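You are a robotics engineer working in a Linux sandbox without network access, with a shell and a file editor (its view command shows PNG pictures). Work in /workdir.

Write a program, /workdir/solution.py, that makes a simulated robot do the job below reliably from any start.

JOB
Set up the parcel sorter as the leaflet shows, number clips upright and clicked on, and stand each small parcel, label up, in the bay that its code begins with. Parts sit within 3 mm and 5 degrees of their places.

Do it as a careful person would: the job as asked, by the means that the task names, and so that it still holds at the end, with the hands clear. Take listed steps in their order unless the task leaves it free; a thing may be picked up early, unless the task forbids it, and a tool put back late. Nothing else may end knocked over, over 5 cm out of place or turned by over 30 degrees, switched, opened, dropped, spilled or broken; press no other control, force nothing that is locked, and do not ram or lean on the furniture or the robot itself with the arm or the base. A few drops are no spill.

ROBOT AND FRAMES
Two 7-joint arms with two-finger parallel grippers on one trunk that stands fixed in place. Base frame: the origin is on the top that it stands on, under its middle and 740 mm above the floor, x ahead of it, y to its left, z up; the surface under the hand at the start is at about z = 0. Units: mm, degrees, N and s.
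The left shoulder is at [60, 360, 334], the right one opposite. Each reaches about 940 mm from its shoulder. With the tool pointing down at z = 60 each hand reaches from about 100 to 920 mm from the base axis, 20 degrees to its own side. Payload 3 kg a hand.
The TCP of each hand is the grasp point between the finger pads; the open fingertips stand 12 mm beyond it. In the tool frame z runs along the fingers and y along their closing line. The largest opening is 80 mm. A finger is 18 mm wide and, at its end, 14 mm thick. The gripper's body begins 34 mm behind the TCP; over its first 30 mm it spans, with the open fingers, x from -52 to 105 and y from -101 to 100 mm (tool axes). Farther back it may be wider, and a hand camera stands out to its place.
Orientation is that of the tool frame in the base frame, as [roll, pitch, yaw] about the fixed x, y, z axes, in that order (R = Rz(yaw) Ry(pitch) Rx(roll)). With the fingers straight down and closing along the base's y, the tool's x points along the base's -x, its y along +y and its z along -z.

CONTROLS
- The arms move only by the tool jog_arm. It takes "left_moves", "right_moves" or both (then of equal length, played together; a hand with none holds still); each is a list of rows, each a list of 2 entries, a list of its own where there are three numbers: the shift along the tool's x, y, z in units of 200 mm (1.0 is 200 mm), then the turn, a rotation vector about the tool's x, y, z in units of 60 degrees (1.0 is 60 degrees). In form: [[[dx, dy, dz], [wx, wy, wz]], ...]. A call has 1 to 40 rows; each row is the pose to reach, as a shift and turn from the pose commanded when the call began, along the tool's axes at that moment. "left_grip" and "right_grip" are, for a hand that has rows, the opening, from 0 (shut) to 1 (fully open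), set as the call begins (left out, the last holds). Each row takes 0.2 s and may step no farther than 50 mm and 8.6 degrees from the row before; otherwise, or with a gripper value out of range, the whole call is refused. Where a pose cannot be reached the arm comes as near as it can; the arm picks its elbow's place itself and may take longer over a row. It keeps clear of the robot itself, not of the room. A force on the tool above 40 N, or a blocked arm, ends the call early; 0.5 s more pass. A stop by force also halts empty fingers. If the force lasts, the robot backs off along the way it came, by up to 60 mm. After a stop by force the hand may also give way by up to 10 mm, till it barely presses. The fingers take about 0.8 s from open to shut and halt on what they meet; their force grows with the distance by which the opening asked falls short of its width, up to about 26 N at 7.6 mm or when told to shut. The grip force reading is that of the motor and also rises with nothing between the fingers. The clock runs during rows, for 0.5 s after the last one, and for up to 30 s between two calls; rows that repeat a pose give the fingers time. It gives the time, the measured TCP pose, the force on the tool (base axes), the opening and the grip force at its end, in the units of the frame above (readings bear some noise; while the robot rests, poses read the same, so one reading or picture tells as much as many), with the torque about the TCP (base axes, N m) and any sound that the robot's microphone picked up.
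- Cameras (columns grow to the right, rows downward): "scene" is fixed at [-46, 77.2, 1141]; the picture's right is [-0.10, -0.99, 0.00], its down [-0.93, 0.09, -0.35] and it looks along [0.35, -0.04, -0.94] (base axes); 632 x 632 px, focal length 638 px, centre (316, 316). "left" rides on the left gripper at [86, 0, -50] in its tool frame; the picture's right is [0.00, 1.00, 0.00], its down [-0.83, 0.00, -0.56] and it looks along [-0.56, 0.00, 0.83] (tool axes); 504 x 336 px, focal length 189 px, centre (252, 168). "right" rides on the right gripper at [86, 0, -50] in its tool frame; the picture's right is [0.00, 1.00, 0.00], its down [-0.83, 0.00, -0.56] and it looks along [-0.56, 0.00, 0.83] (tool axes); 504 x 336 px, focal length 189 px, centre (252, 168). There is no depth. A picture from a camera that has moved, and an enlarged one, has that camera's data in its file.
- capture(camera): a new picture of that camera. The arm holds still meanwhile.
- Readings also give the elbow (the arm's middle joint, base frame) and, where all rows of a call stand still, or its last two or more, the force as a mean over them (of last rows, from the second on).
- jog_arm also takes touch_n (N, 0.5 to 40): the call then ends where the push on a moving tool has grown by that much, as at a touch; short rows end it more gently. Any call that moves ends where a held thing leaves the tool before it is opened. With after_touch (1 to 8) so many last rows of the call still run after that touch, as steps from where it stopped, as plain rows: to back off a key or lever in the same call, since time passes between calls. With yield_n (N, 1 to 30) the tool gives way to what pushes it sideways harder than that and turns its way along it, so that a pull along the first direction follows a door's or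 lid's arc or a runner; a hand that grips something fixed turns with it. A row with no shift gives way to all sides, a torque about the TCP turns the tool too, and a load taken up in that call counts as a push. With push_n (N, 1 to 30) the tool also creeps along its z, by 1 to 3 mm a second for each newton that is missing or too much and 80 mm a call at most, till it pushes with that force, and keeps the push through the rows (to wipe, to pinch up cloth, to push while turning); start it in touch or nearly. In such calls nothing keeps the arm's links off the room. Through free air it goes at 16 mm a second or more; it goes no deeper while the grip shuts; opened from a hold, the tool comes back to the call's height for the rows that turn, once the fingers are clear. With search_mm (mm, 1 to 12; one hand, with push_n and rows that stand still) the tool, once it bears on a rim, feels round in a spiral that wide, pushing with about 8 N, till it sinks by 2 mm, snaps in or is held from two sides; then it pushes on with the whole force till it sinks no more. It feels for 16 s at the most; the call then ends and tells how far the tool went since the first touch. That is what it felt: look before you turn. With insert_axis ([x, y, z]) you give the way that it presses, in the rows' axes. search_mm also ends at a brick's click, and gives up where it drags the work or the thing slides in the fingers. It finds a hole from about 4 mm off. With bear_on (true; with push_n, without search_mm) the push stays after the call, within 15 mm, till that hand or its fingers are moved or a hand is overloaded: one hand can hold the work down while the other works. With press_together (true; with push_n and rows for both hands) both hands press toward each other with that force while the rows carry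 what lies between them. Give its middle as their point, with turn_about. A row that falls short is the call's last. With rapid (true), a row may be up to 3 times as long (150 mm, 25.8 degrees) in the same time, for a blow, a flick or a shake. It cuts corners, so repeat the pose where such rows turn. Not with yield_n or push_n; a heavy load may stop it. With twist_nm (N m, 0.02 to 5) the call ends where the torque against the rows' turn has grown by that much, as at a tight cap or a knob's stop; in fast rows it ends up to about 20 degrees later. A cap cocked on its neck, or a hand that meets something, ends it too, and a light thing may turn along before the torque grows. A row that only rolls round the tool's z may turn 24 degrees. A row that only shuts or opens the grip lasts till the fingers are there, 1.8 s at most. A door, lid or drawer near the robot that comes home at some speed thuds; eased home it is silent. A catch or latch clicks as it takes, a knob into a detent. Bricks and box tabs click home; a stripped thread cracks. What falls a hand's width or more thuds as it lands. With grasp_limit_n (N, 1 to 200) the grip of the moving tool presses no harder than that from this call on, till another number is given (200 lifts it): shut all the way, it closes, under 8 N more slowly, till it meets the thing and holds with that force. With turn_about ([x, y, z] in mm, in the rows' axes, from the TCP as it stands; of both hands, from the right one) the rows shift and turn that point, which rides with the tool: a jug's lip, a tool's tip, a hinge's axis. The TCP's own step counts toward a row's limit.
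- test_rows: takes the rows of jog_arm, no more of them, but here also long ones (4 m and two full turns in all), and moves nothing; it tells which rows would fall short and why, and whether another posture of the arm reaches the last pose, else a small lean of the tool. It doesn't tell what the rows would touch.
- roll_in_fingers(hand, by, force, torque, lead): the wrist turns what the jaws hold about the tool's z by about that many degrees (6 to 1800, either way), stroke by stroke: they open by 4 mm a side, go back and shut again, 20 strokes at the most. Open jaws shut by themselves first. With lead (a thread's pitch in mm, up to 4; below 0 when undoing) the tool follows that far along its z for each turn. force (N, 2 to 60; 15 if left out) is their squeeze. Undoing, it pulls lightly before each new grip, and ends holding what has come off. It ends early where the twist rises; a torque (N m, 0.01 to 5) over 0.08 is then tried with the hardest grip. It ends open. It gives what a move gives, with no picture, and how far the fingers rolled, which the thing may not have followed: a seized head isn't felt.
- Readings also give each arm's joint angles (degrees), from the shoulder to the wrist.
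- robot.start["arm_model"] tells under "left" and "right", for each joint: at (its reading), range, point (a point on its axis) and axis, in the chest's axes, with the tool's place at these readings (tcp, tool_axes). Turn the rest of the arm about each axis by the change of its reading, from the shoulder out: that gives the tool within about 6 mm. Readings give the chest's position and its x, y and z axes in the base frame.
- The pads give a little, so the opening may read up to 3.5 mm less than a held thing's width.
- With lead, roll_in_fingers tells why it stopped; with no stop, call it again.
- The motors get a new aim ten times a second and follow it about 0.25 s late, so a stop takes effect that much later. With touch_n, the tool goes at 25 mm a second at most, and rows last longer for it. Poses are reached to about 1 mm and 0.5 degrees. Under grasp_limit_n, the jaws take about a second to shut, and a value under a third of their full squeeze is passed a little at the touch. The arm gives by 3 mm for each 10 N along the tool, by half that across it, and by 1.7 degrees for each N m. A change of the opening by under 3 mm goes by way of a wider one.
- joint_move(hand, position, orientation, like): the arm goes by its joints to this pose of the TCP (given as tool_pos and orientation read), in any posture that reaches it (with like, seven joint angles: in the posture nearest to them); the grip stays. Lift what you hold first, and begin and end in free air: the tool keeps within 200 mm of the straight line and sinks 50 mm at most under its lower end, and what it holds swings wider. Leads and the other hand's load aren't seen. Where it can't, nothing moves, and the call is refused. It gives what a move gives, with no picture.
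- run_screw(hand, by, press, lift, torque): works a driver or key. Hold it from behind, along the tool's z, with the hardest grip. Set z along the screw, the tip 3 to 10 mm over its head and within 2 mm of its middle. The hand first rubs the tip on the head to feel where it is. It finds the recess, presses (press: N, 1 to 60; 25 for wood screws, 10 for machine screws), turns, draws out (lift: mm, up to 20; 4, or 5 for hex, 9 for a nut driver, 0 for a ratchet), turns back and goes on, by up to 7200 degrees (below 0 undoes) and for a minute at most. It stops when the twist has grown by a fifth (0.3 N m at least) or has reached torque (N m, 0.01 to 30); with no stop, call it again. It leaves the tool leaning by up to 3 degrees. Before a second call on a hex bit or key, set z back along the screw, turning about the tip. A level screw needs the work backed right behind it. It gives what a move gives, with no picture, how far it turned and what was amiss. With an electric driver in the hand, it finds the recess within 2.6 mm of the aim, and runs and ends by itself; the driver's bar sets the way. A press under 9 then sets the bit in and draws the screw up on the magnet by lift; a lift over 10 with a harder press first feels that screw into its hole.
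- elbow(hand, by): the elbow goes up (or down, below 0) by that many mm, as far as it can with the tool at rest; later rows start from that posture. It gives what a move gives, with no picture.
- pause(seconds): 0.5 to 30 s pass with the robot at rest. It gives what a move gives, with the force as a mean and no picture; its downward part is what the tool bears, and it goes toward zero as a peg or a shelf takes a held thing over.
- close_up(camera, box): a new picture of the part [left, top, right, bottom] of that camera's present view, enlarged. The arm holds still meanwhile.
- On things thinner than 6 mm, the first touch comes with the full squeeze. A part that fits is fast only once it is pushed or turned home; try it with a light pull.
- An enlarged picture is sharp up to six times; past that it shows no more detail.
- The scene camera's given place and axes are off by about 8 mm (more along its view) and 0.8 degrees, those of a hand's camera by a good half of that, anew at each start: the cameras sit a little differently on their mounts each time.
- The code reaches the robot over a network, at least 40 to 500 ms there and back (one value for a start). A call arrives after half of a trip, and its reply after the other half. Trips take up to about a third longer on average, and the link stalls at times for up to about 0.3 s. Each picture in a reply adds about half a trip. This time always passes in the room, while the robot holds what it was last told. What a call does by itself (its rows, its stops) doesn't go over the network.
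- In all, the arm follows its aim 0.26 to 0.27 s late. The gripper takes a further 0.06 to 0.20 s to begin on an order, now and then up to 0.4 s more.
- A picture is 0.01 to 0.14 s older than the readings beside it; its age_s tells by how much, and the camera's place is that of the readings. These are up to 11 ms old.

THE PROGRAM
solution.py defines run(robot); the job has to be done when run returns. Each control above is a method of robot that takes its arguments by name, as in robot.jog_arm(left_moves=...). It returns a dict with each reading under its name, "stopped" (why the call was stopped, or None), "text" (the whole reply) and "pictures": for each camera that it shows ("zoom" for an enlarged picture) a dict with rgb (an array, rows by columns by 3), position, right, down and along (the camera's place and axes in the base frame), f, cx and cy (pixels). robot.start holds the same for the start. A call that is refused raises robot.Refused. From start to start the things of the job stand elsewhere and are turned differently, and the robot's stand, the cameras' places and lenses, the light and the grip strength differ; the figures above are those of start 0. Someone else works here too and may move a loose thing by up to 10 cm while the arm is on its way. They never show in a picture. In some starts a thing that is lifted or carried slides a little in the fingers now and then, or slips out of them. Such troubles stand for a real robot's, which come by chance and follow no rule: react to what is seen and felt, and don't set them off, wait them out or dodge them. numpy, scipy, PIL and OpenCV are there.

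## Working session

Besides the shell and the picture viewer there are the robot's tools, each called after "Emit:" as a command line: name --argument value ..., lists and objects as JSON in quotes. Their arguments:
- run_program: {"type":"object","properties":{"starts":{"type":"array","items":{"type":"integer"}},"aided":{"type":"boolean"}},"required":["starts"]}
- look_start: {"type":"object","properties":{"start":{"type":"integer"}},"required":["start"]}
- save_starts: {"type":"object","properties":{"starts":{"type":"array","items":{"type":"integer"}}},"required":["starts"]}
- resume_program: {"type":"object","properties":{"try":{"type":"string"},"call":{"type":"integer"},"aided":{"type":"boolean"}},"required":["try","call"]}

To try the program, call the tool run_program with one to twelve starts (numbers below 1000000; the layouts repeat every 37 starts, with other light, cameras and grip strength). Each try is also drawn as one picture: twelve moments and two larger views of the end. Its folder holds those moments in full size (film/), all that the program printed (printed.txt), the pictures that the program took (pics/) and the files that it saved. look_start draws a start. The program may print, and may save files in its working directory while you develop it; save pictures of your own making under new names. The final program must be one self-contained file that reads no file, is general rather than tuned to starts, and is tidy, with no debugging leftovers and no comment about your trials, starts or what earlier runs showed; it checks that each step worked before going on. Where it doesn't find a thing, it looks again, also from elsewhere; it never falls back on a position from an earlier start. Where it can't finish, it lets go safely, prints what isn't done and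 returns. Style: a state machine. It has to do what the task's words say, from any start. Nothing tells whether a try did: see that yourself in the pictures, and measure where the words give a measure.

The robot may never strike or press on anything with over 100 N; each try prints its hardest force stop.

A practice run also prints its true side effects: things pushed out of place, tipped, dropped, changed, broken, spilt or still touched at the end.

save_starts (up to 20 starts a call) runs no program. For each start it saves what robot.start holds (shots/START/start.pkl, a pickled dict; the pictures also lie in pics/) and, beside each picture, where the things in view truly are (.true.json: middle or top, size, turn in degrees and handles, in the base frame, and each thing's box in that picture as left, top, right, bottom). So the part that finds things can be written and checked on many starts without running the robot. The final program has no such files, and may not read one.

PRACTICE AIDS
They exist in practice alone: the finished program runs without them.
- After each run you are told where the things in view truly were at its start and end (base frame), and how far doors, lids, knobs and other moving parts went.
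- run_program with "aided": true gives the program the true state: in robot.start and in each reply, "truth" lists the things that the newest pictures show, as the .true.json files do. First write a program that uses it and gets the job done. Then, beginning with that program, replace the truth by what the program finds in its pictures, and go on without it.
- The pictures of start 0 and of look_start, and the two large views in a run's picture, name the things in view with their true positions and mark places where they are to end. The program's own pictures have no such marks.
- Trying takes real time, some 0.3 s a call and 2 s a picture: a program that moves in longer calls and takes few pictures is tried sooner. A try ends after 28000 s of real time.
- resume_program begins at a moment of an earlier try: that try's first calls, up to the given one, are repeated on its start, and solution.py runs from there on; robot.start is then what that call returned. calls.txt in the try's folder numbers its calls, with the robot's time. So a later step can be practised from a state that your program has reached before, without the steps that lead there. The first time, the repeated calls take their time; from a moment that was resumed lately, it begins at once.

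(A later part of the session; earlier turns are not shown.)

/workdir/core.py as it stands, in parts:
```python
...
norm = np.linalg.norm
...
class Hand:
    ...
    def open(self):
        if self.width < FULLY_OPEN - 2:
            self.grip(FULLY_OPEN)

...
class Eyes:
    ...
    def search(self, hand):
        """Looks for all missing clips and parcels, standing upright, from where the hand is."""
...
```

```bash
cd /workdir && cat src/k_job.py src/j_skills.py
```

```text
# ---------------------------------------------------------------------------- the job

PATIENCE = 8  # setbacks with one part before it is given up


class Job:
    """The state machine. Each state is a method that returns the next state."""

    def __init__(self, robot):
        readings = dict(robot.start)
        self.hands = [Hand(robot, name, readings) for name in ("left", "right")]
        self.world = World()
        navigator = Navigator(self.world, self.hands)
        self.planner, self.mover = Planner(navigator), Mover(navigator)
        self.eyes = Eyes(self.mover)
        self.skills = Skills(self.eyes)
        self.part, self.transfer = None, None
        self.false_starts, self.inspections = 0, 0

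    def run(self):
        state = self.raise_hands
        while state:
            try:
                state = state()
            except Setback as setback:
                print(f"Setback: {setback}.")
                state = self.after_slip if isinstance(setback, Slip) else self.after_setback(state)
        for part in self.world.parts:
            if not part.done:
                print(f"Not done: {part}.")

    def after_setback(self, state):
        if state == self.finish:
            return None
        if self.part is None:
            self.false_starts += 1
            return self.raise_hands if self.false_starts < 3 else self.finish
        self.part.setbacks += 1
        if state in (self.take, self.push, self.hand_over, self.put):
            stance = self.transfer.put if state == self.put else self.transfer.pick
            self.transfer.part.failures.append((stance.hand, stance.tool))
            return self.recover
        return {self.recover: self.give_way, self.give_way: self.look_again}.get(state, self.choose)

    def raise_hands(self):
        for hand in self.hands:
            hand.jog(raised(hand.aim, max(1, 380 - hand.aim[Z, 3])), step=45)
        return self.find_tray

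    def find_tray(self):
        self.eyes.find_tray()
        return self.calibrate

    def calibrate(self):
        for hand in sorted(self.hands, key=lambda hand: hand.parked is not None):
            self.eyes.photograph_tray(hand)
        self.eyes.calibrate()
        return self.survey

    def survey(self):
        self.eyes.find_leaflet()
        self.eyes.survey()
        self.world.surveyed = True
        return self.choose

    def choose(self):
        """Picks the next part of the leaflet's first unfinished step."""
        self.heed_pops()
        to_do = [part for part in self.world.parts if not part.done and part.setbacks < PATIENCE]
        if not to_do:
            return self.inspect
        self.part = next((part for part in to_do if part.pose is None), None)
        if self.part:
            return self.find_part
        step = sorted((part for part in to_do if part.step == to_do[0].step),
                      key=lambda part: (part.is_divider and not part.upright, part.setbacks // 3))
        self.part = next((part for part in step if not self.planner.shut_in(part, step)), step[0])
        return self.plan

    def heed_pops(self):
        """A clip that was heard to come loose has to be put on again."""
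        for hand, clip in itertools.product(self.hands, self.world.parts):
            if clip.kind == "clip" and clip.done and any(difference(clip.pose, at)[0] < 90 for at in hand.pops):
                print(f"Setback: {clip} may have come loose.")
                clip.done = False
        for hand in self.hands:
            hand.pops.clear()

    def find_part(self):
        (self.eyes.find_divider if self.part.is_divider else self.eyes.find_again)(self.part)
        if self.part.pose is None:
            self.part.setbacks += 3
            raise Setback(f"{self.part} is not to be seen")
        return self.choose

    def plan(self):
        shut_in = self.planner.shut_in(self.part, [part for part in self.world.parts if not part.done])
        place = self.part.places(self.world.tray)[0]
        self.transfer = (shut_in and self.planner.clear_away(shut_in[0], place)) or self.planner.plan(self.part)
        self.part.transfers += 1
        if self.transfer is None or self.part.transfers > 3 * PATIENCE:
            self.part.setbacks += 2
            raise Setback(f"there is no way to move {self.part}")
        return self.take if self.transfer.grasp else self.push

    def push(self):
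        part = self.transfer.part
        self.skills.push(self.transfer)
        if part.is_divider:  # it may have swung round or dropped flat
            part.forget(part.pose)
            return self.look_again
        return self.check

    def take(self):
        self.skills.take(self.transfer)
        return self.hand_over if self.transfer.onward else self.put

    def hand_over(self):
        giver, onward = self.transfer.pick.hand, self.transfer.onward
        self.skills.hand_over(self.transfer)
        self.transfer = replace(onward, pick=onward.put)  # there is no way back
        self.mover.park(giver, onward.put.park)
        onward.part.pose = onward.goal
        return self.put

    def put(self):
        self.skills.put(self.transfer.put, self.transfer.goal, self.transfer.final)
        return self.check

    def check(self):
        """Looks at the part that was just left, and at the leaflet if that was eased back."""
        transfer, part, hand = self.transfer, self.transfer.part, self.transfer.pick.hand
        hand.open()
        if not self.eyes.confirm(hand, part):
            self.eyes.measure([part])
        part.done = transfer.final and part.fits(self.world.tray)
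        if transfer.give:
            self.eyes.find_leaflet()
        if transfer.final and not part.done:
            raise Setback(f"{part} does not sit as it should")
        return self.choose

    def recover(self):
        """Takes a part that is still held back to where it came from, or draws the empty hand up."""
        transfer, part, hand = self.transfer, self.transfer.part, self.transfer.pick.hand
        if hand.part:
            self.skills.put(transfer.pick, part.pose, final=False)
            if part.is_divider:
                part.forget(part.pose)
        else:
            if hand.width > 2:
                hand.grip(max(hand.width, transfer.pick.opening), hold=2)
            hand.jog(raised(hand.aim, max(1, transfer.pick.hover[Z, 3] - hand.aim[Z, 3])), step=12)
        return self.look_again

    def after_slip(self):
        hand = self.transfer.pick.hand
        hand.jog(raised(hand.aim, max(1, 130 - hand.aim[Z, 3])), step=12)
        return self.look_again

    def give_way(self):
        hand = self.transfer.pick.hand
        if hand.part:
            self.skills.set_down(hand)
        return self.look_again

    def look_again(self):
        self.transfer.pick.hand.open()
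        part = self.transfer.part
        self.eyes.recheck(part.last_place if part.pose is None else part.pose[:3, 3])
        return self.choose

    def inspect(self):
        """Measures all clips and parcels in the tray once more; any that is amiss is done again."""
        self.inspections += 1
        fitted = [part for part in self.world.parts if part.done and not part.is_divider]
        if self.inspections > 3:
            return self.finish
        self.eyes.measure(fitted)
        for part in fitted:
            part.done = part.fits(self.world.tray)
        return self.finish if all(part.done for part in fitted) else self.choose

    def finish(self):
        for hand in self.hands:
            self.mover.park(hand, PARKS[0])
        return None


def run(robot):
    Job(robot).run()
# ---------------------------------------------------------------------------- handling parts

IN_GRIP = np.array([1, 0, 1, 0, 1, 0])  # the shifts and turns of a part that shut fingers leave free
# Sideways trials in the tool's frame when a part meets a rim on its way in.
FEELERS = ((0, 0), (1.5, 0), (-1.5, 0), (0, 1.2), (0, -1.2), (3, 0), (-3, 0))
SPRING = 16.0  # the fingers open by this much for a moment whenever they let go
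SLOT_DEPTH, PEG_HEIGHT = WALL_TOP - FLOOR, PEG_TOP - WALL_TOP


class Skills:
    """Takes, pushes and fits parts, checking each step."""

    def __init__(self, eyes):
        self.eyes, self.mover, self.world = eyes, eyes.mover, eyes.world
        self.first_sight = None  # how the camera showed the held part before any slide

    def reach(self, transfer):
        """Checks that the part is still there and brings the fingers down to it."""
        part, stance, hand = transfer.part, transfer.pick, transfer.pick.hand
        hand.open()
        self.mover.go(stance)
        expected = part.pose
        if not self.eyes.confirm(hand, part) or max(difference(part.pose, expected)) > 5:
            raise Setback(f"{part} is not where it was")
        tool = part.pose @ inverse(expected) @ stance.tool
        hand.jog(shifted(tool, stance.up * stance.lift), hold=3, opening=stance.opening)
        nudges = 3 if transfer.give else 0  # the leaflet slides back in jerks
        touch_down = part.is_divider and not part.upright and bool(transfer.grasp)  # the tips must feel for the table
        for height in (3, 0)[:2 - touch_down]:
            while hand.jog(shifted(tool, stance.up * height), step=5, touch_n=12 if transfer.give else 5)["stopped"]:
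                nudges -= 1
                if nudges < 0 or norm(hand.force) > 6:
                    raise Setback(f"the hand met something on its way to {part}")
        if not hand.arrived(hand.aim):
            raise Setback(f"the {hand.name} arm does not reach {part}")
        if touch_down and self.sink(hand, tool[Z, 3] - 3, 2.5):
            hand.jog(raised(hand.aim, min(hand.force[Z], 15) * 0.3))
        return tool

    def push(self, transfer):
        stance, hand = transfer.pick, transfer.pick.hand
        way = transfer.put.tool[:3, 3] - stance.tool[:3, 3]
        self.reach(transfer)
        end = shifted(hand.aim, way)
        hand.jog(end, step=5, touch_n=8)
        transfer.part.pose = shifted(transfer.goal, hand.aim[:3, 3] - end[:3, 3])
        hand.jog(shifted(hand.aim, -4 * way / norm(way)))
        hand.jog(raised(hand.aim, stance.lift), step=12)

    def take(self, transfer):
        part, grasp, hand = transfer.part, transfer.grasp, transfer.pick.hand
        tool = self.reach(transfer)
        hand.grip(0)
        if abs(hand.width + 1 - grasp.width) > (3 if grasp.exact else 12):
            raise Setback(f"the fingers did not shut on {part}")
        miss = untwist(inverse(hand.tool) @ tool)
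        hand.part, hand.held, hand.held_width = part, twist(miss * IN_GRIP) @ inverse(grasp.tool), hand.width
        self.first_sight = self.eyes.held_pose(hand, hand.held)
        if difference(self.first_sight, hand.held)[0] > 3:
            hand.held = self.first_sight
        hand.jog(shifted(hand.aim, transfer.pick.up * transfer.pick.lift), step=12)

    def hand_over(self, transfer):
        """Holds a divider out to the other hand, which takes it by its top edge."""
        part, giving, taking = transfer.part, transfer.put, transfer.onward.pick
        giver, taker, origin = giving.hand, taking.hand, transfer.part.pose
        self.mover.go(giving)
        giver.jog(giving.tool, step=12)
        taker.open()
        part.pose = giver.tool @ giver.held
        tool = part.pose @ transfer.onward.grasp.tool
        there = self.mover.travel(taker, taking.joints)
        if there and not taker.jog(tool, step=5, touch_n=5)["stopped"] and taker.arrived(tool):
            taker.grip(0)
        if abs(taker.width + 1 - part.size[Y]) > 3:
            part.pose = origin
            taker.open()
            if there:
                taker.jog(taking.hover, step=12)
            raise Setback(f"the {taker.name} hand did not get hold of {part}")
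        taker.held = twist(untwist(inverse(taker.tool) @ tool) * IN_GRIP) @ inverse(transfer.onward.grasp.tool)
        taker.part, taker.held_width, giver.part, self.first_sight = part, taker.width, None, taker.held
        giver.open()
        giver.jog(giving.hover, step=12)

    def follow_slide(self, hand):
        """Looks whether the part has slid in the fingers, and allows for it."""
        sight = self.eyes.held_pose(hand, self.first_sight)
        slide = untwist(sight @ inverse(self.first_sight)) * IN_GRIP
        if np.abs(slide).max() > 2 and self.eyes.print_moved(hand, self.first_sight, sight):
            hand.held, self.first_sight = twist(slide) @ hand.held, sight

    def put(self, stance, goal, final):
        """Carries the held part to the goal and leaves it there."""
        hand, part = stance.hand, stance.hand.part
        self.mover.go(stance)
        fit = self.stand if not final or part.kind == "parcel" else self.slot_in if part.is_divider else self.click_on
        feeler = 0
        for _ in range(len(FEELERS) + 2 if final else 3):
            self.follow_slide(hand)
            tool = goal @ inverse(hand.held) @ pose((*FEELERS[feeler % len(FEELERS)], 0))
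            berth = self.berth(hand, tool) if final and part.kind == "parcel" else np.zeros(3)
            if berth.any():
                self.approach(hand, tool, 5)
            if fit(hand, shifted(tool, berth)) or (feeler and not final and self.bears(hand, tool)):
                self.let_go(hand, 0 if berth.any() else stance.opening, stance.lift, -berth)
                part.pose = goal if final or goal is part.pose else laid_flat(part, goal)
                if hand.pops and final and part.kind == "clip":
                    self.press_home(hand, part)
                return
            feeler += not self.feel_end(hand)
            hand.jog(raised(hand.aim, 10))
        raise Setback(f"{part} does not go into its place")

    @staticmethod
    def bears(hand, tool):
        """Whether a part that came down too early has only slid in the fingers, so that it can be left there."""
        return not hand.part.is_divider and hand.tool[Z, 3] - tool[Z, 3] < max(hand.part.size) / 2

    def berth(self, hand, tool):
        """The shift towards the tray's wall at which a parcel can be let go without a finger pushing its neighbour."""
        tray, part = self.world.tray, hand.part
        x = (inverse(tray) @ tool @ hand.held)[X, 3]
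        shifts = np.linspace(0, tray[:3, X] * np.sign(x) * max(0, WALL_FACE - abs(x) - part.size[Y] / 2 - 1.2), 6)
        fingers = apply(raised(tool, -2), finger_points(hand.width + SPRING))
        gaps = self.world.obstacles([part]).clearance(fingers + shifts[:, None])
        return shifts[np.argmax(gaps >= 0) if gaps[-1] >= 0 else -1]

    def approach(self, hand, tool, height):
        """Brings the held part to a height over its place, unless it touches something first."""
        level = max(hand.aim[Z, 3] - tool[Z, 3], height)
        hand.jog(raised(tool, level))
        if level > height + 1:
            hand.jog(raised(tool, height), step=5, touch_n=3)

    def sink(self, hand, bottom, push, tilt=np.inf):
        """Goes down in short steps, giving way sideways. Tells whether the part bore on something on the way."""
        while hand.aim[Z, 3] > bottom:
            sideways = hand.force * (1, 1, 0)
            if hand.jog(shifted(hand.aim, 0.15 * sideways * (norm(sideways) > 2.5) - (0, 0, 2.5)), hold=2)["stopped"]:
                raise Setback(f"the {hand.name} arm does not move smoothly here")
            if hand.force[Z] > push or abs(hand.moment @ hand.tool[:3, Y]) > tilt:
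                return True
        return False

    def stand(self, hand, tool):
        """Stands the held part on the table or the tray's floor, afresh if it comes down off its mark."""
        loose = hand.part.is_divider  # it has to be pressed level, and may have slid in the fingers unseen
        self.approach(hand, tool, 14 if loose else 5)
        for again in range(4):
            if again:
                hand.jog(raised(tool, 2))
            self.sink(hand, tool[Z, 3] - 12, 7 if loose else 2.5)
            miss = hand.tool[:3, 3] - tool[:3, 3]
            if miss[Z] > 3 or norm(miss[:2]) < 0.8 or loose:
                break
        return miss[Z] < (8.5 if loose else 3)

    def slot_in(self, hand, tool):
        """Lowers a divider into its slots, with a light touch where its ends enter them."""
        self.approach(hand, tool, SLOT_DEPTH + 6)
        if not self.sink(hand, tool[Z, 3] + SLOT_DEPTH - 7, 4, tilt=160):
            self.sink(hand, tool[Z, 3] - 12, 8)
        return hand.tool[Z, 3] < tool[Z, 3] + 9

    def feel_end(self, hand):
        """If one end of a short divider bears on a wall, that end is farther out than was thought."""
        force = hand.force
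        bearing = hand.tool[:3, 3] + np.cross(force, hand.moment) / max(force @ force, 1)
        along = apply(inverse(hand.tool @ hand.held), bearing)[X]
        caught = hand.part.kind == "short divider" and abs(along) > 30
        if caught:
            hand.held = hand.held @ pose((1.6 * np.sign(along), 0, 0))
        return caught

    def click_on(self, hand, tool):
        """Presses a clip on its peg, and tells whether it was heard to snap home."""
        self.approach(hand, tool, PEG_HEIGHT + 5)
        if self.sink(hand, tool[Z, 3] + PEG_HEIGHT - 2, 9) and hand.tool[Z, 3] > tool[Z, 3] + PEG_HEIGHT - 1.5:
            return False
        hand.pops.clear()
        heard, seat = "", raised(hand.aim, tool[Z, 3] - hand.aim[Z, 3])
        for height in (4.5, 1.5, -2.5):
            reply = hand.jog(raised(seat, height), step=1.5, touch_n=20)
            heard += str(reply.get("heard"))
            if reply["stopped"]:
                break
        return "snap" in heard

    def press_home(self, hand, clip):
        """Presses with the shut fingertips on a clip that came loose as it was let go."""
        hover, tips = hand.aim, finger_points(0) @ hand.aim[:3, :3].T
        tips = tips[tips[:, Z] < tips[:, Z].min() + 1.5].mean(0)
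        touch = pose(apply(clip.pose, (0, 0, clip.size[Z] / 2)) - tips, hover[:3, :3])
        hand.grip(0)
        hand.jog(raised(touch, max(8, hover[Z, 3] - touch[Z, 3])))
        hand.jog(raised(touch, 8), step=12)
        if "snap" in str(hand.jog(raised(touch, -6), step=1.5, touch_n=15).get("heard")):
            hand.pops.clear()
        hand.jog(raised(touch, 8), step=5)
        hand.jog(hover)

    def let_go(self, hand, opening, lift, slide=np.zeros(3)):
        """Opens the fingers, slides the part with one of them if need be, and draws the hand up."""
        part, kept = hand.part, 8 * (hand.part.kind == "clip")  # a clip stays pressed, or the fingers might lift it
        top = apply(hand.tool @ hand.held, corners(part.size))[:, Z].max()
        hand.jog(raised(hand.aim, np.clip(hand.force[Z] - kept, 0, 15) * 0.25))
        hand.grip(max(opening, hand.width + 3.4), hold=2)
        hand.part = None
        if slide.any():
            play = slide / norm(slide) * (hand.width - hand.held_width) / 2
            tips = apply(hand.aim, finger_points(0))[:, Z].min()
            hand.jog(raised(hand.aim, top - 9.5 - tips))  # the fingers are thinnest at their tips
            hand.jog(shifted(hand.aim, slide + play), step=2)
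            hand.jog(shifted(hand.aim, -play))
        hand.jog(raised(hand.aim, 4))
        hand.jog(raised(hand.aim, lift - 4), step=12)
        hand.open()

    def set_down(self, hand):
        """Leaves the held part on whatever lies below it."""
        part = hand.part
        hand.jog(raised(hand.aim, 14 - hand.aim[Z, 3]), step=12, touch_n=4)
        part.forget(hand.tool)
        self.let_go(hand, hand.width + 10, 80)
```

```bash
cd /workdir && grep -n "parcel 6" runs/054_start259/trace.txt | cut -c1-220; awk '/plan parcel 6/{c++} c>=2' runs/054_start259/trace.txt | cut -c1-170 | head -60
```

```text
55:    short divider 1 [296. 288.  22.  -0.]; short divider 2 [296. 326.  22.  -0.]; short divider 3 [296. 364.  22.  -0.]; short divider 4 [296. 402.  22.  -0.]; long divider [466.  55.  22.  90.]; clip 1 [ 411.  385.  
940:plan parcel 6 -> T(parcel 6 right grasp None cost 5.1 pick 9.1 open 5 put 9.1 open 5 goal P[ 194.1 -241.2   38. ][-0.  -0.  88.5]) cpu2.0
944:confirm right parcel 6 -> True cpu0.0
951:push T(parcel 6 right grasp None cost 5.1 pick 9.1 open 5 put 9.1 open 5 goal P[ 194.1 -241.2   38. ][-0.  -0.  88.5]) -> None cpu0.1
954:confirm right parcel 6 -> True cpu0.0
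955:plan parcel 6 -> T(parcel 6 left grasp P[ 6.  0. 28.][180. -15. 180.] cost 3.9 pick 1.9 open 68 put 1.1 open 55 goal P[275.  -50.1  43.8][  0.   0. -90.]) cpu0.2
961:confirm left parcel 6 -> True cpu0.0
969:take T(parcel 6 left grasp P[ 6.  0. 28.][180. -15. 180.] cost 3.9 pick 1.9 open 68 put 1.1 open 55 goal P[275.  -50.1  43.8][  0.   0. -90.]) -> None cpu0.1
992:confirm left parcel 6 -> True cpu0.0
1017:confirm left parcel 6 -> True cpu0.0
1019:plan parcel 6 -> T(parcel 6 left grasp P[ 6.  0. 28.][180.   0. 180.] cost 2.2 pick 1.0 open 58 put 1.1 open 53 goal P[275.  -50.1  43.8][  0.   0. -90.]) cpu0.0
1022:confirm left parcel 6 -> True cpu0.0
1030:take T(parcel 6 left grasp P[ 6.  0. 28.][180.   0. 180.] cost 2.2 pick 1.0 open 58 put 1.1 open 53 goal P[275.  -50.1  43.8][  0.   0. -90.]) -> None cpu0.1
1050:confirm left parcel 6 -> True cpu0.0
1075:confirm left parcel 6 -> True cpu0.0
plan parcel 6 -> T(parcel 6 left grasp P[ 6.  0. 28.][180. -15. 180.] cost 3.9 pick 1.9 open 68 put 1.1 open 55 goal P[275.  -50.1  43.8][  0.   0. -90.]) cpu0.2
  #788 t1527 joint r [ 262.  -545.8  301.1] w 79.9 F [-0.2 -0.3  0. ] M [ 1  2 -3]    [-47 -27   1 148   5  88 -13]
  #789 t1530 joint r [   6.7 -662.5  491.3] w 79.9 F [0.  0.2 0.5] M [ 0  1 -2]    [-97 -45  -2 135  -1  90   2]
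  #790 t1534 joint l [557.6 289.2 361.9] w 79.4 F [ 0.3 -0.5 -0.6] M [ 4 -1  1]    [  0 -13   8 130   0  56 -97]
  #791 t1537 joint l [ 193.  -235.2  164.2] w 79.4 F [-0.6 -0.2 -0.5] M [ 4  4 -2]    [  62   20   15  125   -4   21 -191]
  #792 pic114 close_up
confirm left parcel 6 -> True cpu0.0
  #793 t1540 jog_a l [ 192.  -235.4  164. ] w 67.4 F [ 0.  -1.2 -0.1] M [-1  3 -2] {'left_grip': 0.85}   
  #794 t1545 jog_a l [ 192.5 -234.3   68.3] w 67.4 F [-0.1  0.1 -0.9] M [ 2  3 -1] {'touch_n': 5}   
  #795 t1546 jog_a l [ 193.  -235.6   66. ] w 67.4 F [ 0.1 -0.1  0.2] M [-1  4  1] {'touch_n': 5}   
  #796 t1548 jog_a l [ 192.9 -235.5   66.1] w 49.9 F [-0.7  0.  -0.2] M [-1 -1 -4] {'left_grip': 0.0}   
  #797 pic115 close_up
held_pose left P[-1.3  0.  28.7][180.  15. 180.] -> P[-1.1  0.4 29.1][180.   14.5 179.8] cpu0.0
  #798 t1552 jog_a l [ 192.7 -236.2  164.7] w 49.9 F [ 0.6  0.2 -0.7] M [-2  1  0]    
take T(parcel 6 left grasp P[ 6.  0. 28.][180. -15. 180.] cost 3.9 pick 1.9 open 68 put 1.1 open 55 goal P[275.  -50.1  43.8][  0.   0. -90.]) -> None cpu0.1
  #799 t1555 joint r [ 213.  -625.7  490.7] w 79.9 F [ 0.2 -0.9 -0.2] M [ 2  2 -1]    [-60 -45   0 135   0  90   0]
WINDING 3 [  62.   20.   15.  125.   -4.   21. -191.] [ 59.   8.   6. 133.  -9.  53. -19.] cpu0.1
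  #800 t1560 joint l [467.1  53.  182.5] w 49.9 F [ 0.7  0.1 -1.2] M [-1  1 -2]    [ 55   9 -14 132 -19  46 -27]
  #801 t1562 joint l [274.5 -55.8 164.3] w 49.9 F [-0.5 -0.1 -2.5] M [ 1  1 -3]    [ 59   8   5 133  -9  52 -19]
  #802 pic116 close_up
held_pose left P[-1.1  0.4 29.1][180.   14.5 179.8] -> P[-2.7 -0.9 29.5][ 179.7   15.9 -180. ] cpu0.0
  #803 t1564 jog_a l [274.5 -55.8 163.9] w 49.9 F [-0.2 -0.1  0. ] M [ 0 -1 -1]    
  #804 t1569 jog_a l [273.8 -56.5  76.8] w 49.9 F [-0.4  0.4 -1.6] M [-4  0  1] {'touch_n': 3}   
  #805 t1570 jog_a l [272.8 -56.6  76.8] w 49.9 F [ 0.2 -0.4 -0.9] M [ 0 -2  0]    
  #806 t1572 jog_a l [272.5 -56.   74.3] w 49.9 F [ 0.5 -0.5 -1.3] M [-1  1  0]    
  #807 t1574 jog_a l [272.7 -56.1  72.4] w 49.9 F [ 1.2 -0.4 -0.1] M [8 1 6]    
  #808 t1576 jog_a l [272.9 -56.3  72.3] w 49.9 F [-0.4  1.7  8. ] M [16  9 -2]    
  #809 t1577 jog_a l [272.9 -56.   72.4] w 49.9 F [-1.3 -1.2  3.2] M [ 9 11  3]    
  #810 t1578 jog_a l [272.6 -54.6  71.2] w 53.5 F [-0.2 -0.3  0.5] M [1 3 3] {'left_grip': 0.66625}   
  #811 t1580 jog_a l [273.3 -54.2  86.9] w 53.5 F [ 0.4  0.1 -0.9] M [-4  1  0]    
  #812 t1581 jog_a l [275.7 -54.1  86.8] w 53.6 F [-0.8 -0.5 -0.3] M [-4  0  2]    
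  #813 t1583 jog_a l [274.7 -54.2  85.7] w 53.5 F [ 0.2  0.5 -0.5] M [-3 -1  0]    
  #814 t1584 jog_a l [274.8 -55.2  89.8] w 53.5 F [-0.2  0.   0.5] M [0 0 0]    
  #815 t1587 jog_a l [275.9 -56.7 178.4] w 53.5 F [ 0.1  0.5 -0.4] M [1 2 1]    
  #816 t1589 jog_a l [276.  -56.6 178.5] w 79.5 F [ 0.4  0.5 -0.2] M [ 0 -3 -2] {'left_grip': 1.0}   
put  P[275.  -50.1  43.8][  0.   0. -90.] True -> None cpu0.2
  #817 pic117 close_up
confirm left parcel 6 -> True cpu0.0
  #818 t1593 joint l [338.3  68.7 368.6] w 79.5 F [ 0.1  0.5 -0.1] M [ 0 -5 -2]    [ 43 -17  -3 130  13  84  37]
  #819 pic118 close_up
confirm left clip 1 -> True cpu0.0
  #820 pic119 close_up
confirm left clip 2 -> True cpu0.0
  #821 pic120 close_up
confirm left clip 3 -> True cpu0.0
  #822 pic121 close_up
confirm left clip 4 -> True cpu0.0
  #823 pic122 close_up
confirm left clip 5 -> True cpu0.0
  #824 pic123 close_up
confirm left clip 6 -> True cpu0.0
  #825 pic124 close_up
confirm left parcel 1 -> True cpu0.0
  #826 pic125 close_up
confirm left parcel 2 -> True cpu0.0
  #827 pic126 close_up
confirm left parcel 3 -> True cpu0.0
  #828 pic127 close_up
confirm left parcel 4 -> True cpu0.0
  #829 pic128 close_up
```

```bash
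cd /workdir && cat src/b_kit.py
```

```text
# ---------------------------------------------------------------------------- the kit

# The tray's frame lies on the table under its middle, x towards the far wall and y to the left.
FLOOR, WALL_TOP, PEG_TOP, WALL_FACE = 5.8, 42.0, 52.0, 68.6
BAYS = {n: np.array([35.5 if n < 4 else -35.5, 105.0 * (1 - (n - 1) % 3)]) for n in range(1, 7)}
PEGS = {n: np.array([77.2 * np.sign(x), y + 28]) for n, (x, y) in BAYS.items()}
SLOTS = (157.5, 52.5, -52.5, -157.5)
PARCEL_SIZES = {1: (89, 53, 62), 2: (83, 49, 72), 3: (91, 48, 55),
                4: (85, 54, 68), 5: (81, 51, 58), 6: (88, 50, 76)}
PARCEL_SPACING = {2: 1.0, 5: -1.2}  # these stand a little outwards, to leave room for a finger between them
CLIP_BERTH = 2.5  # extra room round a fitted clip, which a brushing finger would pull off
LEAFLET_SIZE, LEAFLET_LEAN = (193, 420, 265), 63.0

# Fixed things, in the tray's frame: x from, x to, y from, y to, height.
TRAY_BLOCKS = [(-84, 84, -196, 196, FLOOR), (WALL_FACE, 84, -172, 172, WALL_TOP),
               (-84, -WALL_FACE, -172, 172, WALL_TOP)]
TRAY_BLOCKS += [(x - 3, x + 3, y - 6, y + 6, PEG_TOP) for x, y in PEGS.values()]
HOLDER_BLOCKS = [(-66, 37, 208, 372, 16), (141, 170, -42, 42, 16)]
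OTHER_KIT_BLOCKS = [(-92, 70, 412, 560, 37), (-80, 255, 572, 680, 30), (-110, 440, 680, 1400, 90),
                    (190, 440, 730, 1400, 280)]
WALL_BLOCKS = [(435, 900, -1500, 2000, 2000), (-900, 900, -1500, -985, 2000)]
# The camera mast, in the base frame.
MAST_BLOCKS = [(-120, 76, -26, 26, 113), (-38, 38, -38, 38, 113), (-50, 50, -32, 32, 50), (-32, 32, -50, 50, 50),
               (-130, 24, -18, 18, 2000)]


@dataclass(eq=False)
class Part:
    """A loose part. Its frame is at its middle, x along its length and z through its top."""
    kind: str
    number: int
    step: int  # of the leaflet
    size: np.ndarray
    place: np.ndarray  # where it belongs, in the tray's frame
    stored: np.ndarray = None  # where its holder is, in the tray's frame
    pose: np.ndarray = None  # where it was last seen or put
    last_place: np.ndarray = None  # where to look first when its pose is not known
    done: bool = False
    setbacks: int = 0
    transfers: int = 0
    failures: list = field(default_factory=list)  # the hands and tool poses that did not work

    def __str__(self):
        return f"{self.kind} {self.number}" if self.number else self.kind

    @property
    def is_divider(self):
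        return self.kind.endswith("divider")

    @property
    def upright(self):
        return self.pose[Z, Z] > 0.9

    def forget(self, near):
        self.pose, self.last_place = None, near[:3, 3] * (1, 1, 0)

    def fits(self, tray):
        """Whether it is in its place, with some tolerance left over for the error of measuring."""
        misses = [difference(self.pose, place) for place in self.places(tray, 0)] if self.pose is not None else []
        return any(distance < 2.4 and angle < 4 for distance, angle in misses)

    def misgivings(self, hand, tool):
        """A cost for trying again what did not work before."""
        return 4.0 * sum(hand is failed and max(difference(tool, at)) < 22 for failed, at in self.failures)

    def places(self, tray, spacing=1):
        """The poses in which it is to be fitted; a divider may go in either way round."""
        outwards = spacing * PARCEL_SPACING.get(self.number, 0) * (self.kind == "parcel")
        return [tray @ flat(outwards, 0, 0) @ self.place @ flat(0, 0, 0, yaw) for yaw in (0, 180)[:1 + self.is_divider]]


def kit_parts():
    """All parts, in the order of the leaflet."""
    def part(kind, number, step, size, xy, foot, yaw, stored=None):
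        return Part(kind, number, step, np.array(size, float), flat(*xy, foot + size[Z] / 2, yaw), stored)

    parts = [part("short divider", k + 1, 2, (148, 5, 36), (0, y), FLOOR, 0, flat(-15, 233 + 38 * k, 22))
             for k, y in enumerate(SLOTS)]
    parts.append(part("long divider", 0, 3, (344, 5, 36), (0, 0), FLOOR, 90, flat(155, 0, 22, 90)))
    parts += [part("clip", n, 4, (28, 17, 20), xy, WALL_TOP, -90) for n, xy in PEGS.items()]
    parts += [part("parcel", n, 5 + (n > 3), PARCEL_SIZES[n], xy, FLOOR, -90) for n, xy in BAYS.items()]
    return parts


class Obstacles:
    """Upright blocks standing on the table. A block's front may lean back."""

    def __init__(self):
        self.blocks = np.zeros((0, 9))

    def add(self, frame, x0, x1, y0, y1, top, lean=90):
        middle = apply(frame, ((x0 + x1) / 2, (y0 + y1) / 2, 0))[:2]
        directions = [function(np.radians(angle)) for angle in (yaw_of(frame), lean) for function in (np.cos, np.sin)]
        self.blocks = np.vstack([self.blocks, (*middle, (x1 - x0) / 2, (y1 - y0) / 2, top, *directions)])
        return self

    def add_box(self, frame, size):
        level = frame[:3, np.argmin(np.abs(frame[Z, :3]))]
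        upright = flat(0, 0, 0, np.degrees(np.arctan2(level[Y], level[X])))
        points = apply(inverse(upright) @ frame, corners(size))
        low, high = points.min(0), points.max(0)
        return self.add(upright, low[X], high[X], low[Y], high[Y], high[Z])

    def add_columns(self, hands):
        """The arms' own bases, which a carried part must pass."""
        for hand, yaw in itertools.product(hands, (0, 45)):
            self.add(flat(*hand.arm.shoulder[:2], 0, yaw), -62, 62, -62, 62, 400)
            self.add(flat(*hand.arm.shoulder[:2], 0), -155, 75, -95, 95, 20)
        return self

    def clearance(self, points, radii=0.0, enough=30.0):
        """The least gap between the blocks and each set of spheres, counted up to enough."""
        def gaps(at, blocks):
            middle_x, middle_y, half_x, half_y, top, cos, sin, cos_lean, sin_lean = blocks.T
            dx, dy, z = at[..., X, None] - middle_x, at[..., Y, None] - middle_y, at[..., Z, None]
            x, y = dx * cos + dy * sin, dy * cos - dx * sin
            sides = np.maximum(np.maximum(x - half_x, z * cos_lean - (x + half_x) * sin_lean), np.abs(y) - half_y)
            return np.maximum(sides, z - top)

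        low, high = points.reshape(-1, 3).min(0), points.reshape(-1, 3).max(0)
        reach = np.max(radii) + enough
        near = gaps(np.r_[(low + high)[:2] / 2, low[Z]], self.blocks) < norm((high - low)[:2]) / 2 + reach
        blocks = self.blocks[near & (self.blocks[:, 4] > low[Z] - reach)]
        return np.minimum((gaps(points, blocks).min(-1, initial=reach) - radii).min(-1), enough)


class World:
    """What is known about the bench."""

    def __init__(self):
        self.tray = None
        self.leaflet = None  # its frame is on the table at the middle of its front edge, x backwards
        self.parts = kit_parts()
        self.surveyed = False

    def obstacles(self, without=(), give=0):
        """All that is in a hand's way, with the leaflet pushed back by give."""
        found = Obstacles()
        for block in MAST_BLOCKS:
            found.add(pose(), *block)
        if self.tray is None:
            return found.add(pose(), -200, 2000, -2000, 2000, 100).add(pose(), 440, 2000, -2000, 2000, 290)
        for block in TRAY_BLOCKS + HOLDER_BLOCKS + OTHER_KIT_BLOCKS + WALL_BLOCKS:
            found.add(self.tray, *block)
        depth, width, height = LEAFLET_SIZE
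        if self.leaflet is None:
            found.add(self.tray, 165, 440, -330, 330, height + 10, LEAFLET_LEAN)
        else:
            found.add(self.leaflet, give, depth + give, -width / 2, width / 2, height, LEAFLET_LEAN)
        if not self.surveyed:
            found.add(self.tray, -500, 440, -1000, 700, 85)
        for part in self.parts:
            if part.pose is not None and part not in without:
                found.add_box(part.pose, part.size + 2 * CLIP_BERTH * (part.kind == "clip" and part.done))
        return found
```

```bash
cd /workdir && sed -n 1017,1052p runs/054_start259/trace.txt | cut -c1-150; cat src/i_eyes.py | sed -n '/def confirm/,$p'
```

```text
confirm left parcel 6 -> True cpu0.0
measure  -> None cpu0.4
plan parcel 6 -> T(parcel 6 left grasp P[ 6.  0. 28.][180.   0. 180.] cost 2.2 pick 1.0 open 58 put 1.1 open 53 goal P[275.  -50.1  43.8][  0.   0. -9
  #831 t1605 joint l [272.1 -55.7 164.4] w 79.5 F [ 0.3  0.  -1.5] M [1 5 1]    [ 54   3   8 144  -1  34 -26]
  #832 pic130 close_up
confirm left parcel 6 -> True cpu0.0
  #833 t1608 jog_a l [273.4 -55.7 164.1] w 58.1 F [-0.5  0.1  0.4] M [-2 -2  4] {'left_grip': 0.725}   
  #834 t1612 jog_a l [273.6 -56.4  74.3] w 58.1 F [ 1.  -0.4 -0.7] M [ 1 -1  0] {'touch_n': 5}   
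  #835 t1614 jog_a l [273.8 -56.4  70.9] w 58.1 F [0.1 0.  0.9] M [-4 -1  0] {'touch_n': 5}   
  #836 t1616 jog_a l [273.7 -56.3  70.9] w 50.1 F [ 1.1 -0.3  0.9] M [-2  1 -1] {'left_grip': 0.0}   
  #837 pic131 close_up
held_pose left P[ 7.1  0.  27.1][180.    0.1 180. ] -> P[ 7.2 -0.8 27.1][ 179.7   -0.3 -179.5] cpu0.0
  #838 t1620 jog_a l [274.7 -55.2 163.8] w 50.1 F [ 0.2  0.1 -1. ] M [ 0  4 -2]    
take T(parcel 6 left grasp P[ 6.  0. 28.][180.   0. 180.] cost 2.2 pick 1.0 open 58 put 1.1 open 53 goal P[275.  -50.1  43.8][  0.   0. -90.]) -> None
  #839 t1621 joint l [274.7 -56.4 164.2] w 50.1 F [-0.8  0.5 -1.6] M [ 1 -1 -1]    [ 53   3  10 143  -1  34 -27]
  #840 pic132 close_up
held_pose left P[ 7.2 -0.8 27.1][ 179.7   -0.3 -179.5] -> P[ 7.3 -1.  27.1][ 179.6   -0.3 -179.4] cpu0.0
  #841 t1623 jog_a l [274.7 -57.3 163.7] w 50.1 F [-0.2 -0.1 -2.3] M [-3  1  0]    
  #842 t1628 jog_a l [276.1 -57.   75.8] w 50.1 F [-0.4  0.2 -0.9] M [ 2  0 -2] {'touch_n': 3}   
  #843 t1629 jog_a l [274.5 -56.4  74.9] w 50.1 F [ 0.2 -0.8 -3. ] M [-1 -2 -2]    
  #844 t1631 jog_a l [274.6 -56.5  73.3] w 50.1 F [ 0.1  0.3 -1. ] M [-2  2  1]    
  #845 t1632 jog_a l [273.7 -57.6  70.9] w 50.1 F [ 0.6  0.  -2.4] M [-1 -1  0]    
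  #846 t1634 jog_a l [273.8 -57.8  70.9] w 50.1 F [-0.9  2.2  4.1] M [5 4 2]    
  #847 t1635 jog_a l [273.8 -57.8  70.9] w 50.1 F [-1.1  0.8  4.5] M [ 7  6 -3]    
  #848 t1637 jog_a l [273.8 -57.9  70.9] w 53.6 F [ 0.2  0.2 -0.8] M [-4 -2  2] {'left_grip': 0.66875}   
  #849 t1639 jog_a l [273.6 -57.8  84. ] w 53.6 F [-0.1  0.5  0.6] M [ 0  0 -1]    
  #850 t1640 jog_a l [276.5 -58.1  82.9] w 53.6 F [-0.1 -0.2  0. ] M [ 0  0 -2]    
  #851 t1641 jog_a l [275.  -57.3  82.8] w 53.6 F [ 0.2  0.5 -0.1] M [ 1  1 -2]    
  #852 t1643 jog_a l [274.7 -56.9  87.4] w 53.6 F [ 0.1 -0.6  0.5] M [0 0 3]    
  #853 t1645 jog_a l [274.8 -58.1 176.6] w 53.6 F [-0.2  0.2  0. ] M [-2  3  2]    
  #854 t1647 jog_a l [274.9 -58.2 176.9] w 79.8 F [-0.3  0.3  0.6] M [1 3 3] {'left_grip': 1.0}   
put  P[275.  -50.1  43.8][  0.   0. -90.] True -> None cpu0.1
  #855 pic133 close_up
confirm left parcel 6 -> True cpu0.0
  #856 t1651 joint l [337.6  68.6 369.1] w 79.8 F [ 0.2 -1.  -0.6] M [ 2  0 -2]    [ 44 -17  -4 130  13  84  37]
  #857 pic134 close_up
    def confirm(self, hand, part):
        """Tells whether the hand's camera shows the part close to its pose, and refines that."""
        picture = hand.photograph(apply(part.pose, corners(part.size + 16)))
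        at = notched(part, [picture], part.pose) if part.is_divider and not part.upright else part.pose
        seen = right_way_round(part, picture, marks(part, at).settle([picture], at, 5))
        if part.is_divider and part.upright:  # its slots hold it more exactly than its rim shows it
            return (marks(part, seen).agreement(picture, seen).get("rim", 0) > 0.35
                    and np.abs(untwist(inverse(part.pose) @ seen)[[1, 5]]).max() < 5)
        sure = belief(part, picture, seen) > SURE
        part.pose = seen if sure else part.pose
        return sure

    def held_pose(self, hand, expected):
        """Where the picture shows the held part in the tool's frame. A divider is edge-on, and shows nothing."""
        part, tool = hand.part, hand.tool
        if part.is_divider:
            return expected
        picture = hand.photograph(apply(tool @ expected, corners(part.size + 24)))
        level = tool @ pose(rotation=turn(Y, np.degrees(np.arctan2(-tool[Z, X], -tool[Z, Z]))))
        edges = marks(part, tool @ expected)
        free = 1 if "digit" in edges.agreement(picture, tool @ expected) else 0.001  # else it can only sink
        swivel = free * (2 if part.kind == "parcel" else 0.25)

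        def place(six, _=None):
            return level @ twist(six) @ inverse(level) @ tool @ expected

        for reach in (4, 10):
            at = place(edges.align([picture], place, (reach * free, 0.7, reach, 1, reach * swivel, 1), reach))
            if belief(part, picture, at) > SURE:
                return inverse(tool) @ at
        return expected

    @staticmethod
    def print_moved(hand, before, after):
        """Whether the held part's print has moved in the picture; its outline alone changes with the background."""
        points = part_edges(hand.part).only("digit", "label").rows[:, 0]
        sight = apply(before, points) - hand.lens[:3, 3]
        moves = (apply(after, points) - apply(before, points)) * IN_GRIP[:3]
        return np.mean(norm(np.cross(moves, sight), axis=1) / norm(sight, axis=1)) > 1
```

```bash
cd /workdir && ls runs/054_start259/film runs/054_start259/pics | head -30; cat runs/054_start259/printed.txt | cut -c1-300; grep -h "^off" runs/05[124]*/printed.txt | tr ' ' '\n' | grep : | sort | tr '\n' ' '
```

```text
runs/054_start259/film:
00_0s.png
01_60s.png
02_114s.png
03_159s.png
04_247s.png
05_380s.png
06_588s.png
07_768s.png
08_952s.png
09_1112s.png
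10_1375s.png
11_1666s.png

runs/054_start259/pics:
000_left.json
000_left.png
000_right.json
000_right.png
000_scene.json
000_scene.png
006_right.json
006_right.png
009_right.json
009_right.png
010_zoom.json
010_zoom.png
013_zoom.json
013_zoom.png
015_zoom.json
Setback: the fingers did not shut on clip 1.
Setback: parcel 3 does not sit as it should.
off p6:2.2
calls 870 pics 146 t 1665.8
p1:1.5 p1:1.7 p2:1.3 p2:1.3 p2:1.3 p2:1.4 p2:1.5 p2:1.5 p2:1.6 p2:1.6 p2:1.6 p2:1.8 p2:1.9 p2:2.0 p2:2.0 p3:1.5 p3:1.6 p3:1.7 p3:1.8 p3:2.0 p4:1.3 p4:1.3 p4:1.3 p4:1.5 p4:1.6 p5:1.4 p5:1.5 p5:1.5 p5:1.6 p5:1.6 p5:1.6 p5:1.6 p5:1.7 p5:1.7 p5:1.8 p5:1.8 p5:1.8 p5:1.9 p5:1.9 p5:2.2 p6:1.4 p6:1.5 p6:1.6 p6:1.7 p6:1.7 p6:1.7 p6:2.2 
```

View /workdir/runs/054_start259/film.png

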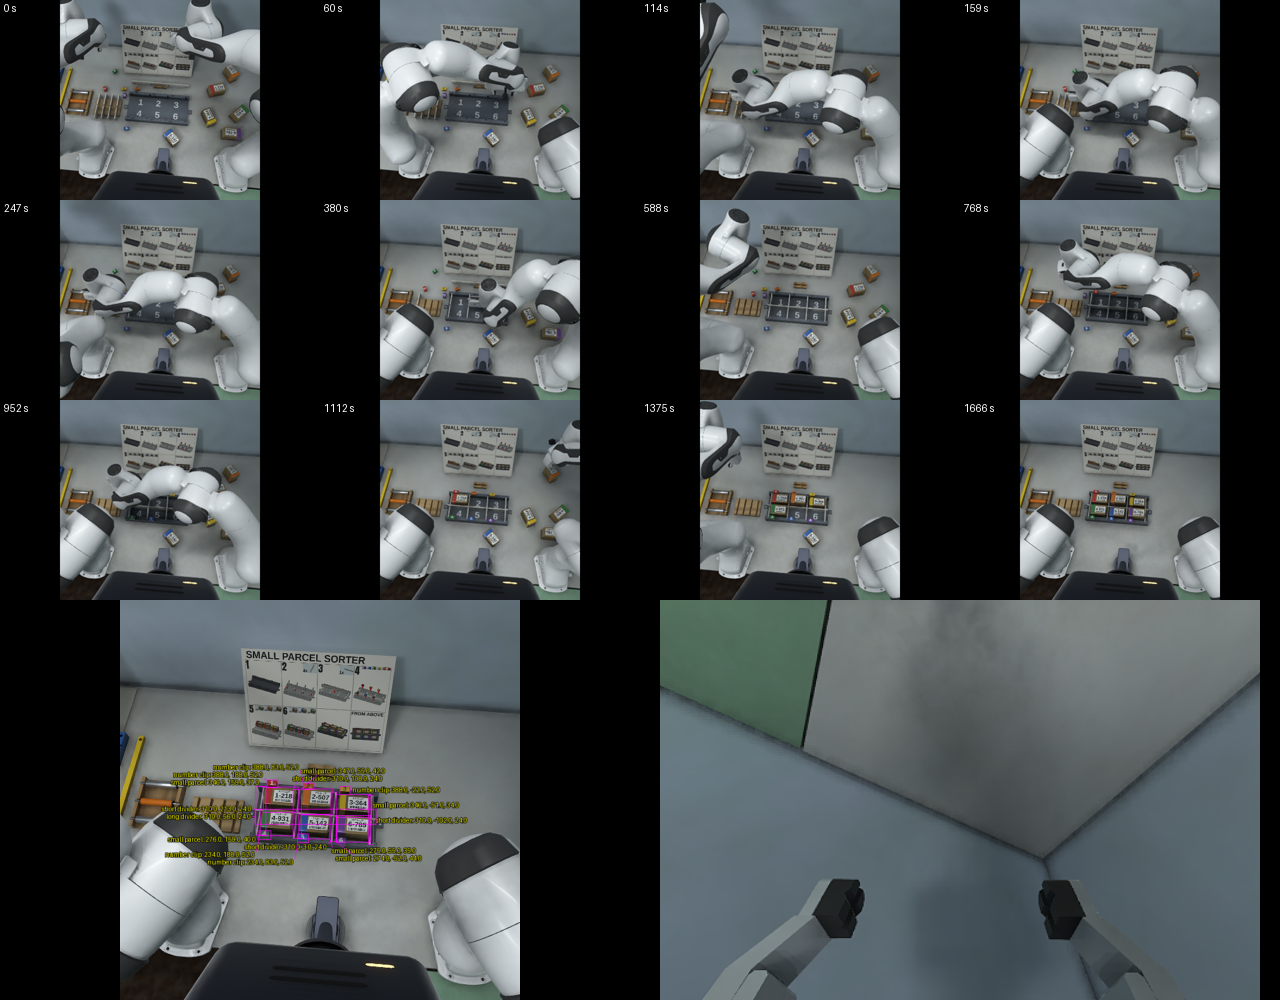

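```bash
cd /workdir && cat > t_m.py <<'E'
import glob,re,numpy as np
rows=[]
for f in sorted(glob.glob('runs/0[345]*/trace.txt')):
    L=open(f).read().split('\n')
    for i,l in enumerate(L):
        if 'truth small parcel' in l and 'off place' in l:
            m=re.search(r'err \[(.*?)\] off place \[(.*?)\]',l)
            e=np.array(m[1].split(),float); o=np.array(m[2].split(),float)
            if np.linalg.norm(o)<6:
                insp=any(x.startswith('confirm') for x in L[i-5:i-2])
                rows.append((f[5:18],insp,*e,*o))
import collections
for insp in (0,1):
    a=np.array([r[2:] for r in rows if r[1]==insp]); print(insp,len(a))
    if len(a):
        print(' err mean',a[:,:3].mean(0).round(2),'sd',a[:,:3].std(0).round(2),'max',np.abs(a[:,:3]).max(0))
        print(' off mean',a[:,3:].mean(0).round(2),'sd',a[:,3:].std(0).round(2),'max norm',np.sort(np.linalg.norm(a[:,3:],axis=1))[-8:].round(1))
print(collections.Counter(r[0] for r in rows))
E
python t_m.py
```

```text
0 212
 err mean [-0.01  0.17 -0.25] sd [0.49 0.51 0.15] max [1.5 1.8 0.7]
 off mean [0.22 0.5  0.25] sd [0.77 1.84 0.15] max norm [4.7 4.7 4.7 4.7 4.7 5.3 5.8 5.9]
1 279
 err mean [ 0.01  0.13 -0.28] sd [1.05 0.59 0.19] max [5.9 1.8 0.7]
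 off mean [0.23 0.38 0.28] sd [0.74 1.74 0.19] max norm [4.7 4.7 5.3 5.6 5.6 5.6 5.8 5.9]
Counter({'031_start160/': 34, '031_start148/': 33, '031_start149/': 33, '031_start152/': 33, '031_start150/': 32, '031_start156/': 32, '031_start154/': 31, '031_start155/': 31, '044_start214/': 26, '031_start151/': 22, '031_start158/': 20, '041_start156/': 20, '041_start159/': 20, '041_start161/': 20, '044_start204/': 20, '041_start165/': 19, '044_start201/': 17, '041_start160/': 12, '041_start162/': 12, '041_start163/': 12, '041_start164/': 12})
```

```bash
cd /workdir && for s in 214 204 201; do grep -h "    tray" runs/044_start$s/trace.txt | tail -1 | cut -c1-70; grep -h "truth small parcel.*off place" runs/044_start$s/trace.txt | tail -6 | cut -c1-150; done; sed -n '1,/def confirm/p' src/i_eyes.py | sed -n '/def measure/,$p'
```

```text
    tray P[311.   55.1   0. ][-0.  0.  0.] leaflet P[529.1  59.   -0. 
    truth small parcel [346.0, 160.0, 37.0] -90.0 0 err [ 0.2  0.6 -0.2] off place [ 0.1 -0.5  0.2]
    truth small parcel [276.0, -50.0, 44.0] -90.0 0 err [-41.5  28.2   8. ] off place [28.1 42.2 -8. ]
    truth small parcel [346.0, 160.0, 37.0] -90.0 0 err [ 0.7  0.3 -0.2] off place [ 0.1 -0.5  0.2]
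    truth small parcel [347.0, -50.0, 34.0] -90.0 0 err [ 0.6  0.2 -0.7] off place [0.1 0.5 0.7]
    truth small parcel [275.0, 160.0, 40.0] -90.0 0 err [ 0.2  0.4 -0.2] off place [ 0.1 -0.5  0.2]
    truth small parcel [276.0, -50.0, 44.0] -90.0 0 err [ 0.2  0.5 -0.2] off place [0.1 0.5 0.2]
    tray P[310.7  55.2   0. ][ 0. -0. -0.] leaflet P[509.9  56.8   0. 
    truth small parcel [347.0, 159.0, 37.0] -90.0 0 err [ 0.7  0.8 -0.2] off place [1.2 0.7 0.2]
    truth small parcel [347.0, 55.0, 42.0] -90.0 0 err [-0.5 -0.1 -0.2] off place [0.2 0.8 0.2]
    truth small parcel [346.0, -50.0, 34.0] -90.0 0 err [-0.  -0.2 -0.7] off place [ 0.2 -0.2  0.7]
    truth small parcel [276.0, 161.0, 40.0] -90.0 0 err [-0.2  0.3 -0.2] off place [-0.7  0.7  0.2]
    truth small parcel [274.0, 55.0, 35.0] -90.0 0 err [ 0.7  0.1 -0.2] off place [ 0.3 -1.2  0.2]
    truth small parcel [275.0, -50.0, 44.0] -90.0 0 err [-0.1  0.7 -0.2] off place [ 0.3 -0.2  0.2]
    tray P[311.   5.   0.][ 0. -0.  0.] leaflet P[496.2  42.9   0. ][0
    truth small parcel [276.0, -101.0, 44.0] -90.0 0 err [-42.1  28.4   8. ] off place [29.  42.1 -8. ]
    truth small parcel [347.0, 110.0, 37.0] -90.0 0 err [ 0.7  0.2 -0.2] off place [0.  0.6 0.2]
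    truth small parcel [348.0, 4.0, 42.0] -90.0 0 err [ 0.1 -0.2 -0.2] off place [1.  1.5 0.2]
    truth small parcel [275.0, 111.0, 40.0] -90.0 0 err [ 0.4 -0.7 -0.2] off place [-1.1 -0.4  0.2]
    truth small parcel [275.0, 4.0, 35.0] -90.0 0 err [ 0.4 -0.3 -0.2] off place [ 0.9 -0.5  0.2]
    truth small parcel [276.0, -101.0, 44.0] -90.0 0 err [-0.8 -0.1 -0.2] off place [1.  0.4 0.2]
    def measure(self, parts):
        """Measures parts anew from above; a part that no view bears out is forgotten."""
        missed = []
        for heading in (0, 90, -90):
            hand = parts and self.mover.overlook(np.mean([part.pose[:3, 3] for part in parts], 0), 400, heading)
            if hand:
                parts = missed = [part for part in parts if not self.confirm(hand, part)]
        for part in missed:
            part.forget(part.pose)

    def recheck(self, place):
        """Measures the loose parts round a place where something went amiss."""
        self.measure([part for part in self.world.parts
                      if not part.done and part.pose is not None and norm(part.pose[:2, 3] - place[:2]) < 190])

    def confirm(self, hand, part):
```

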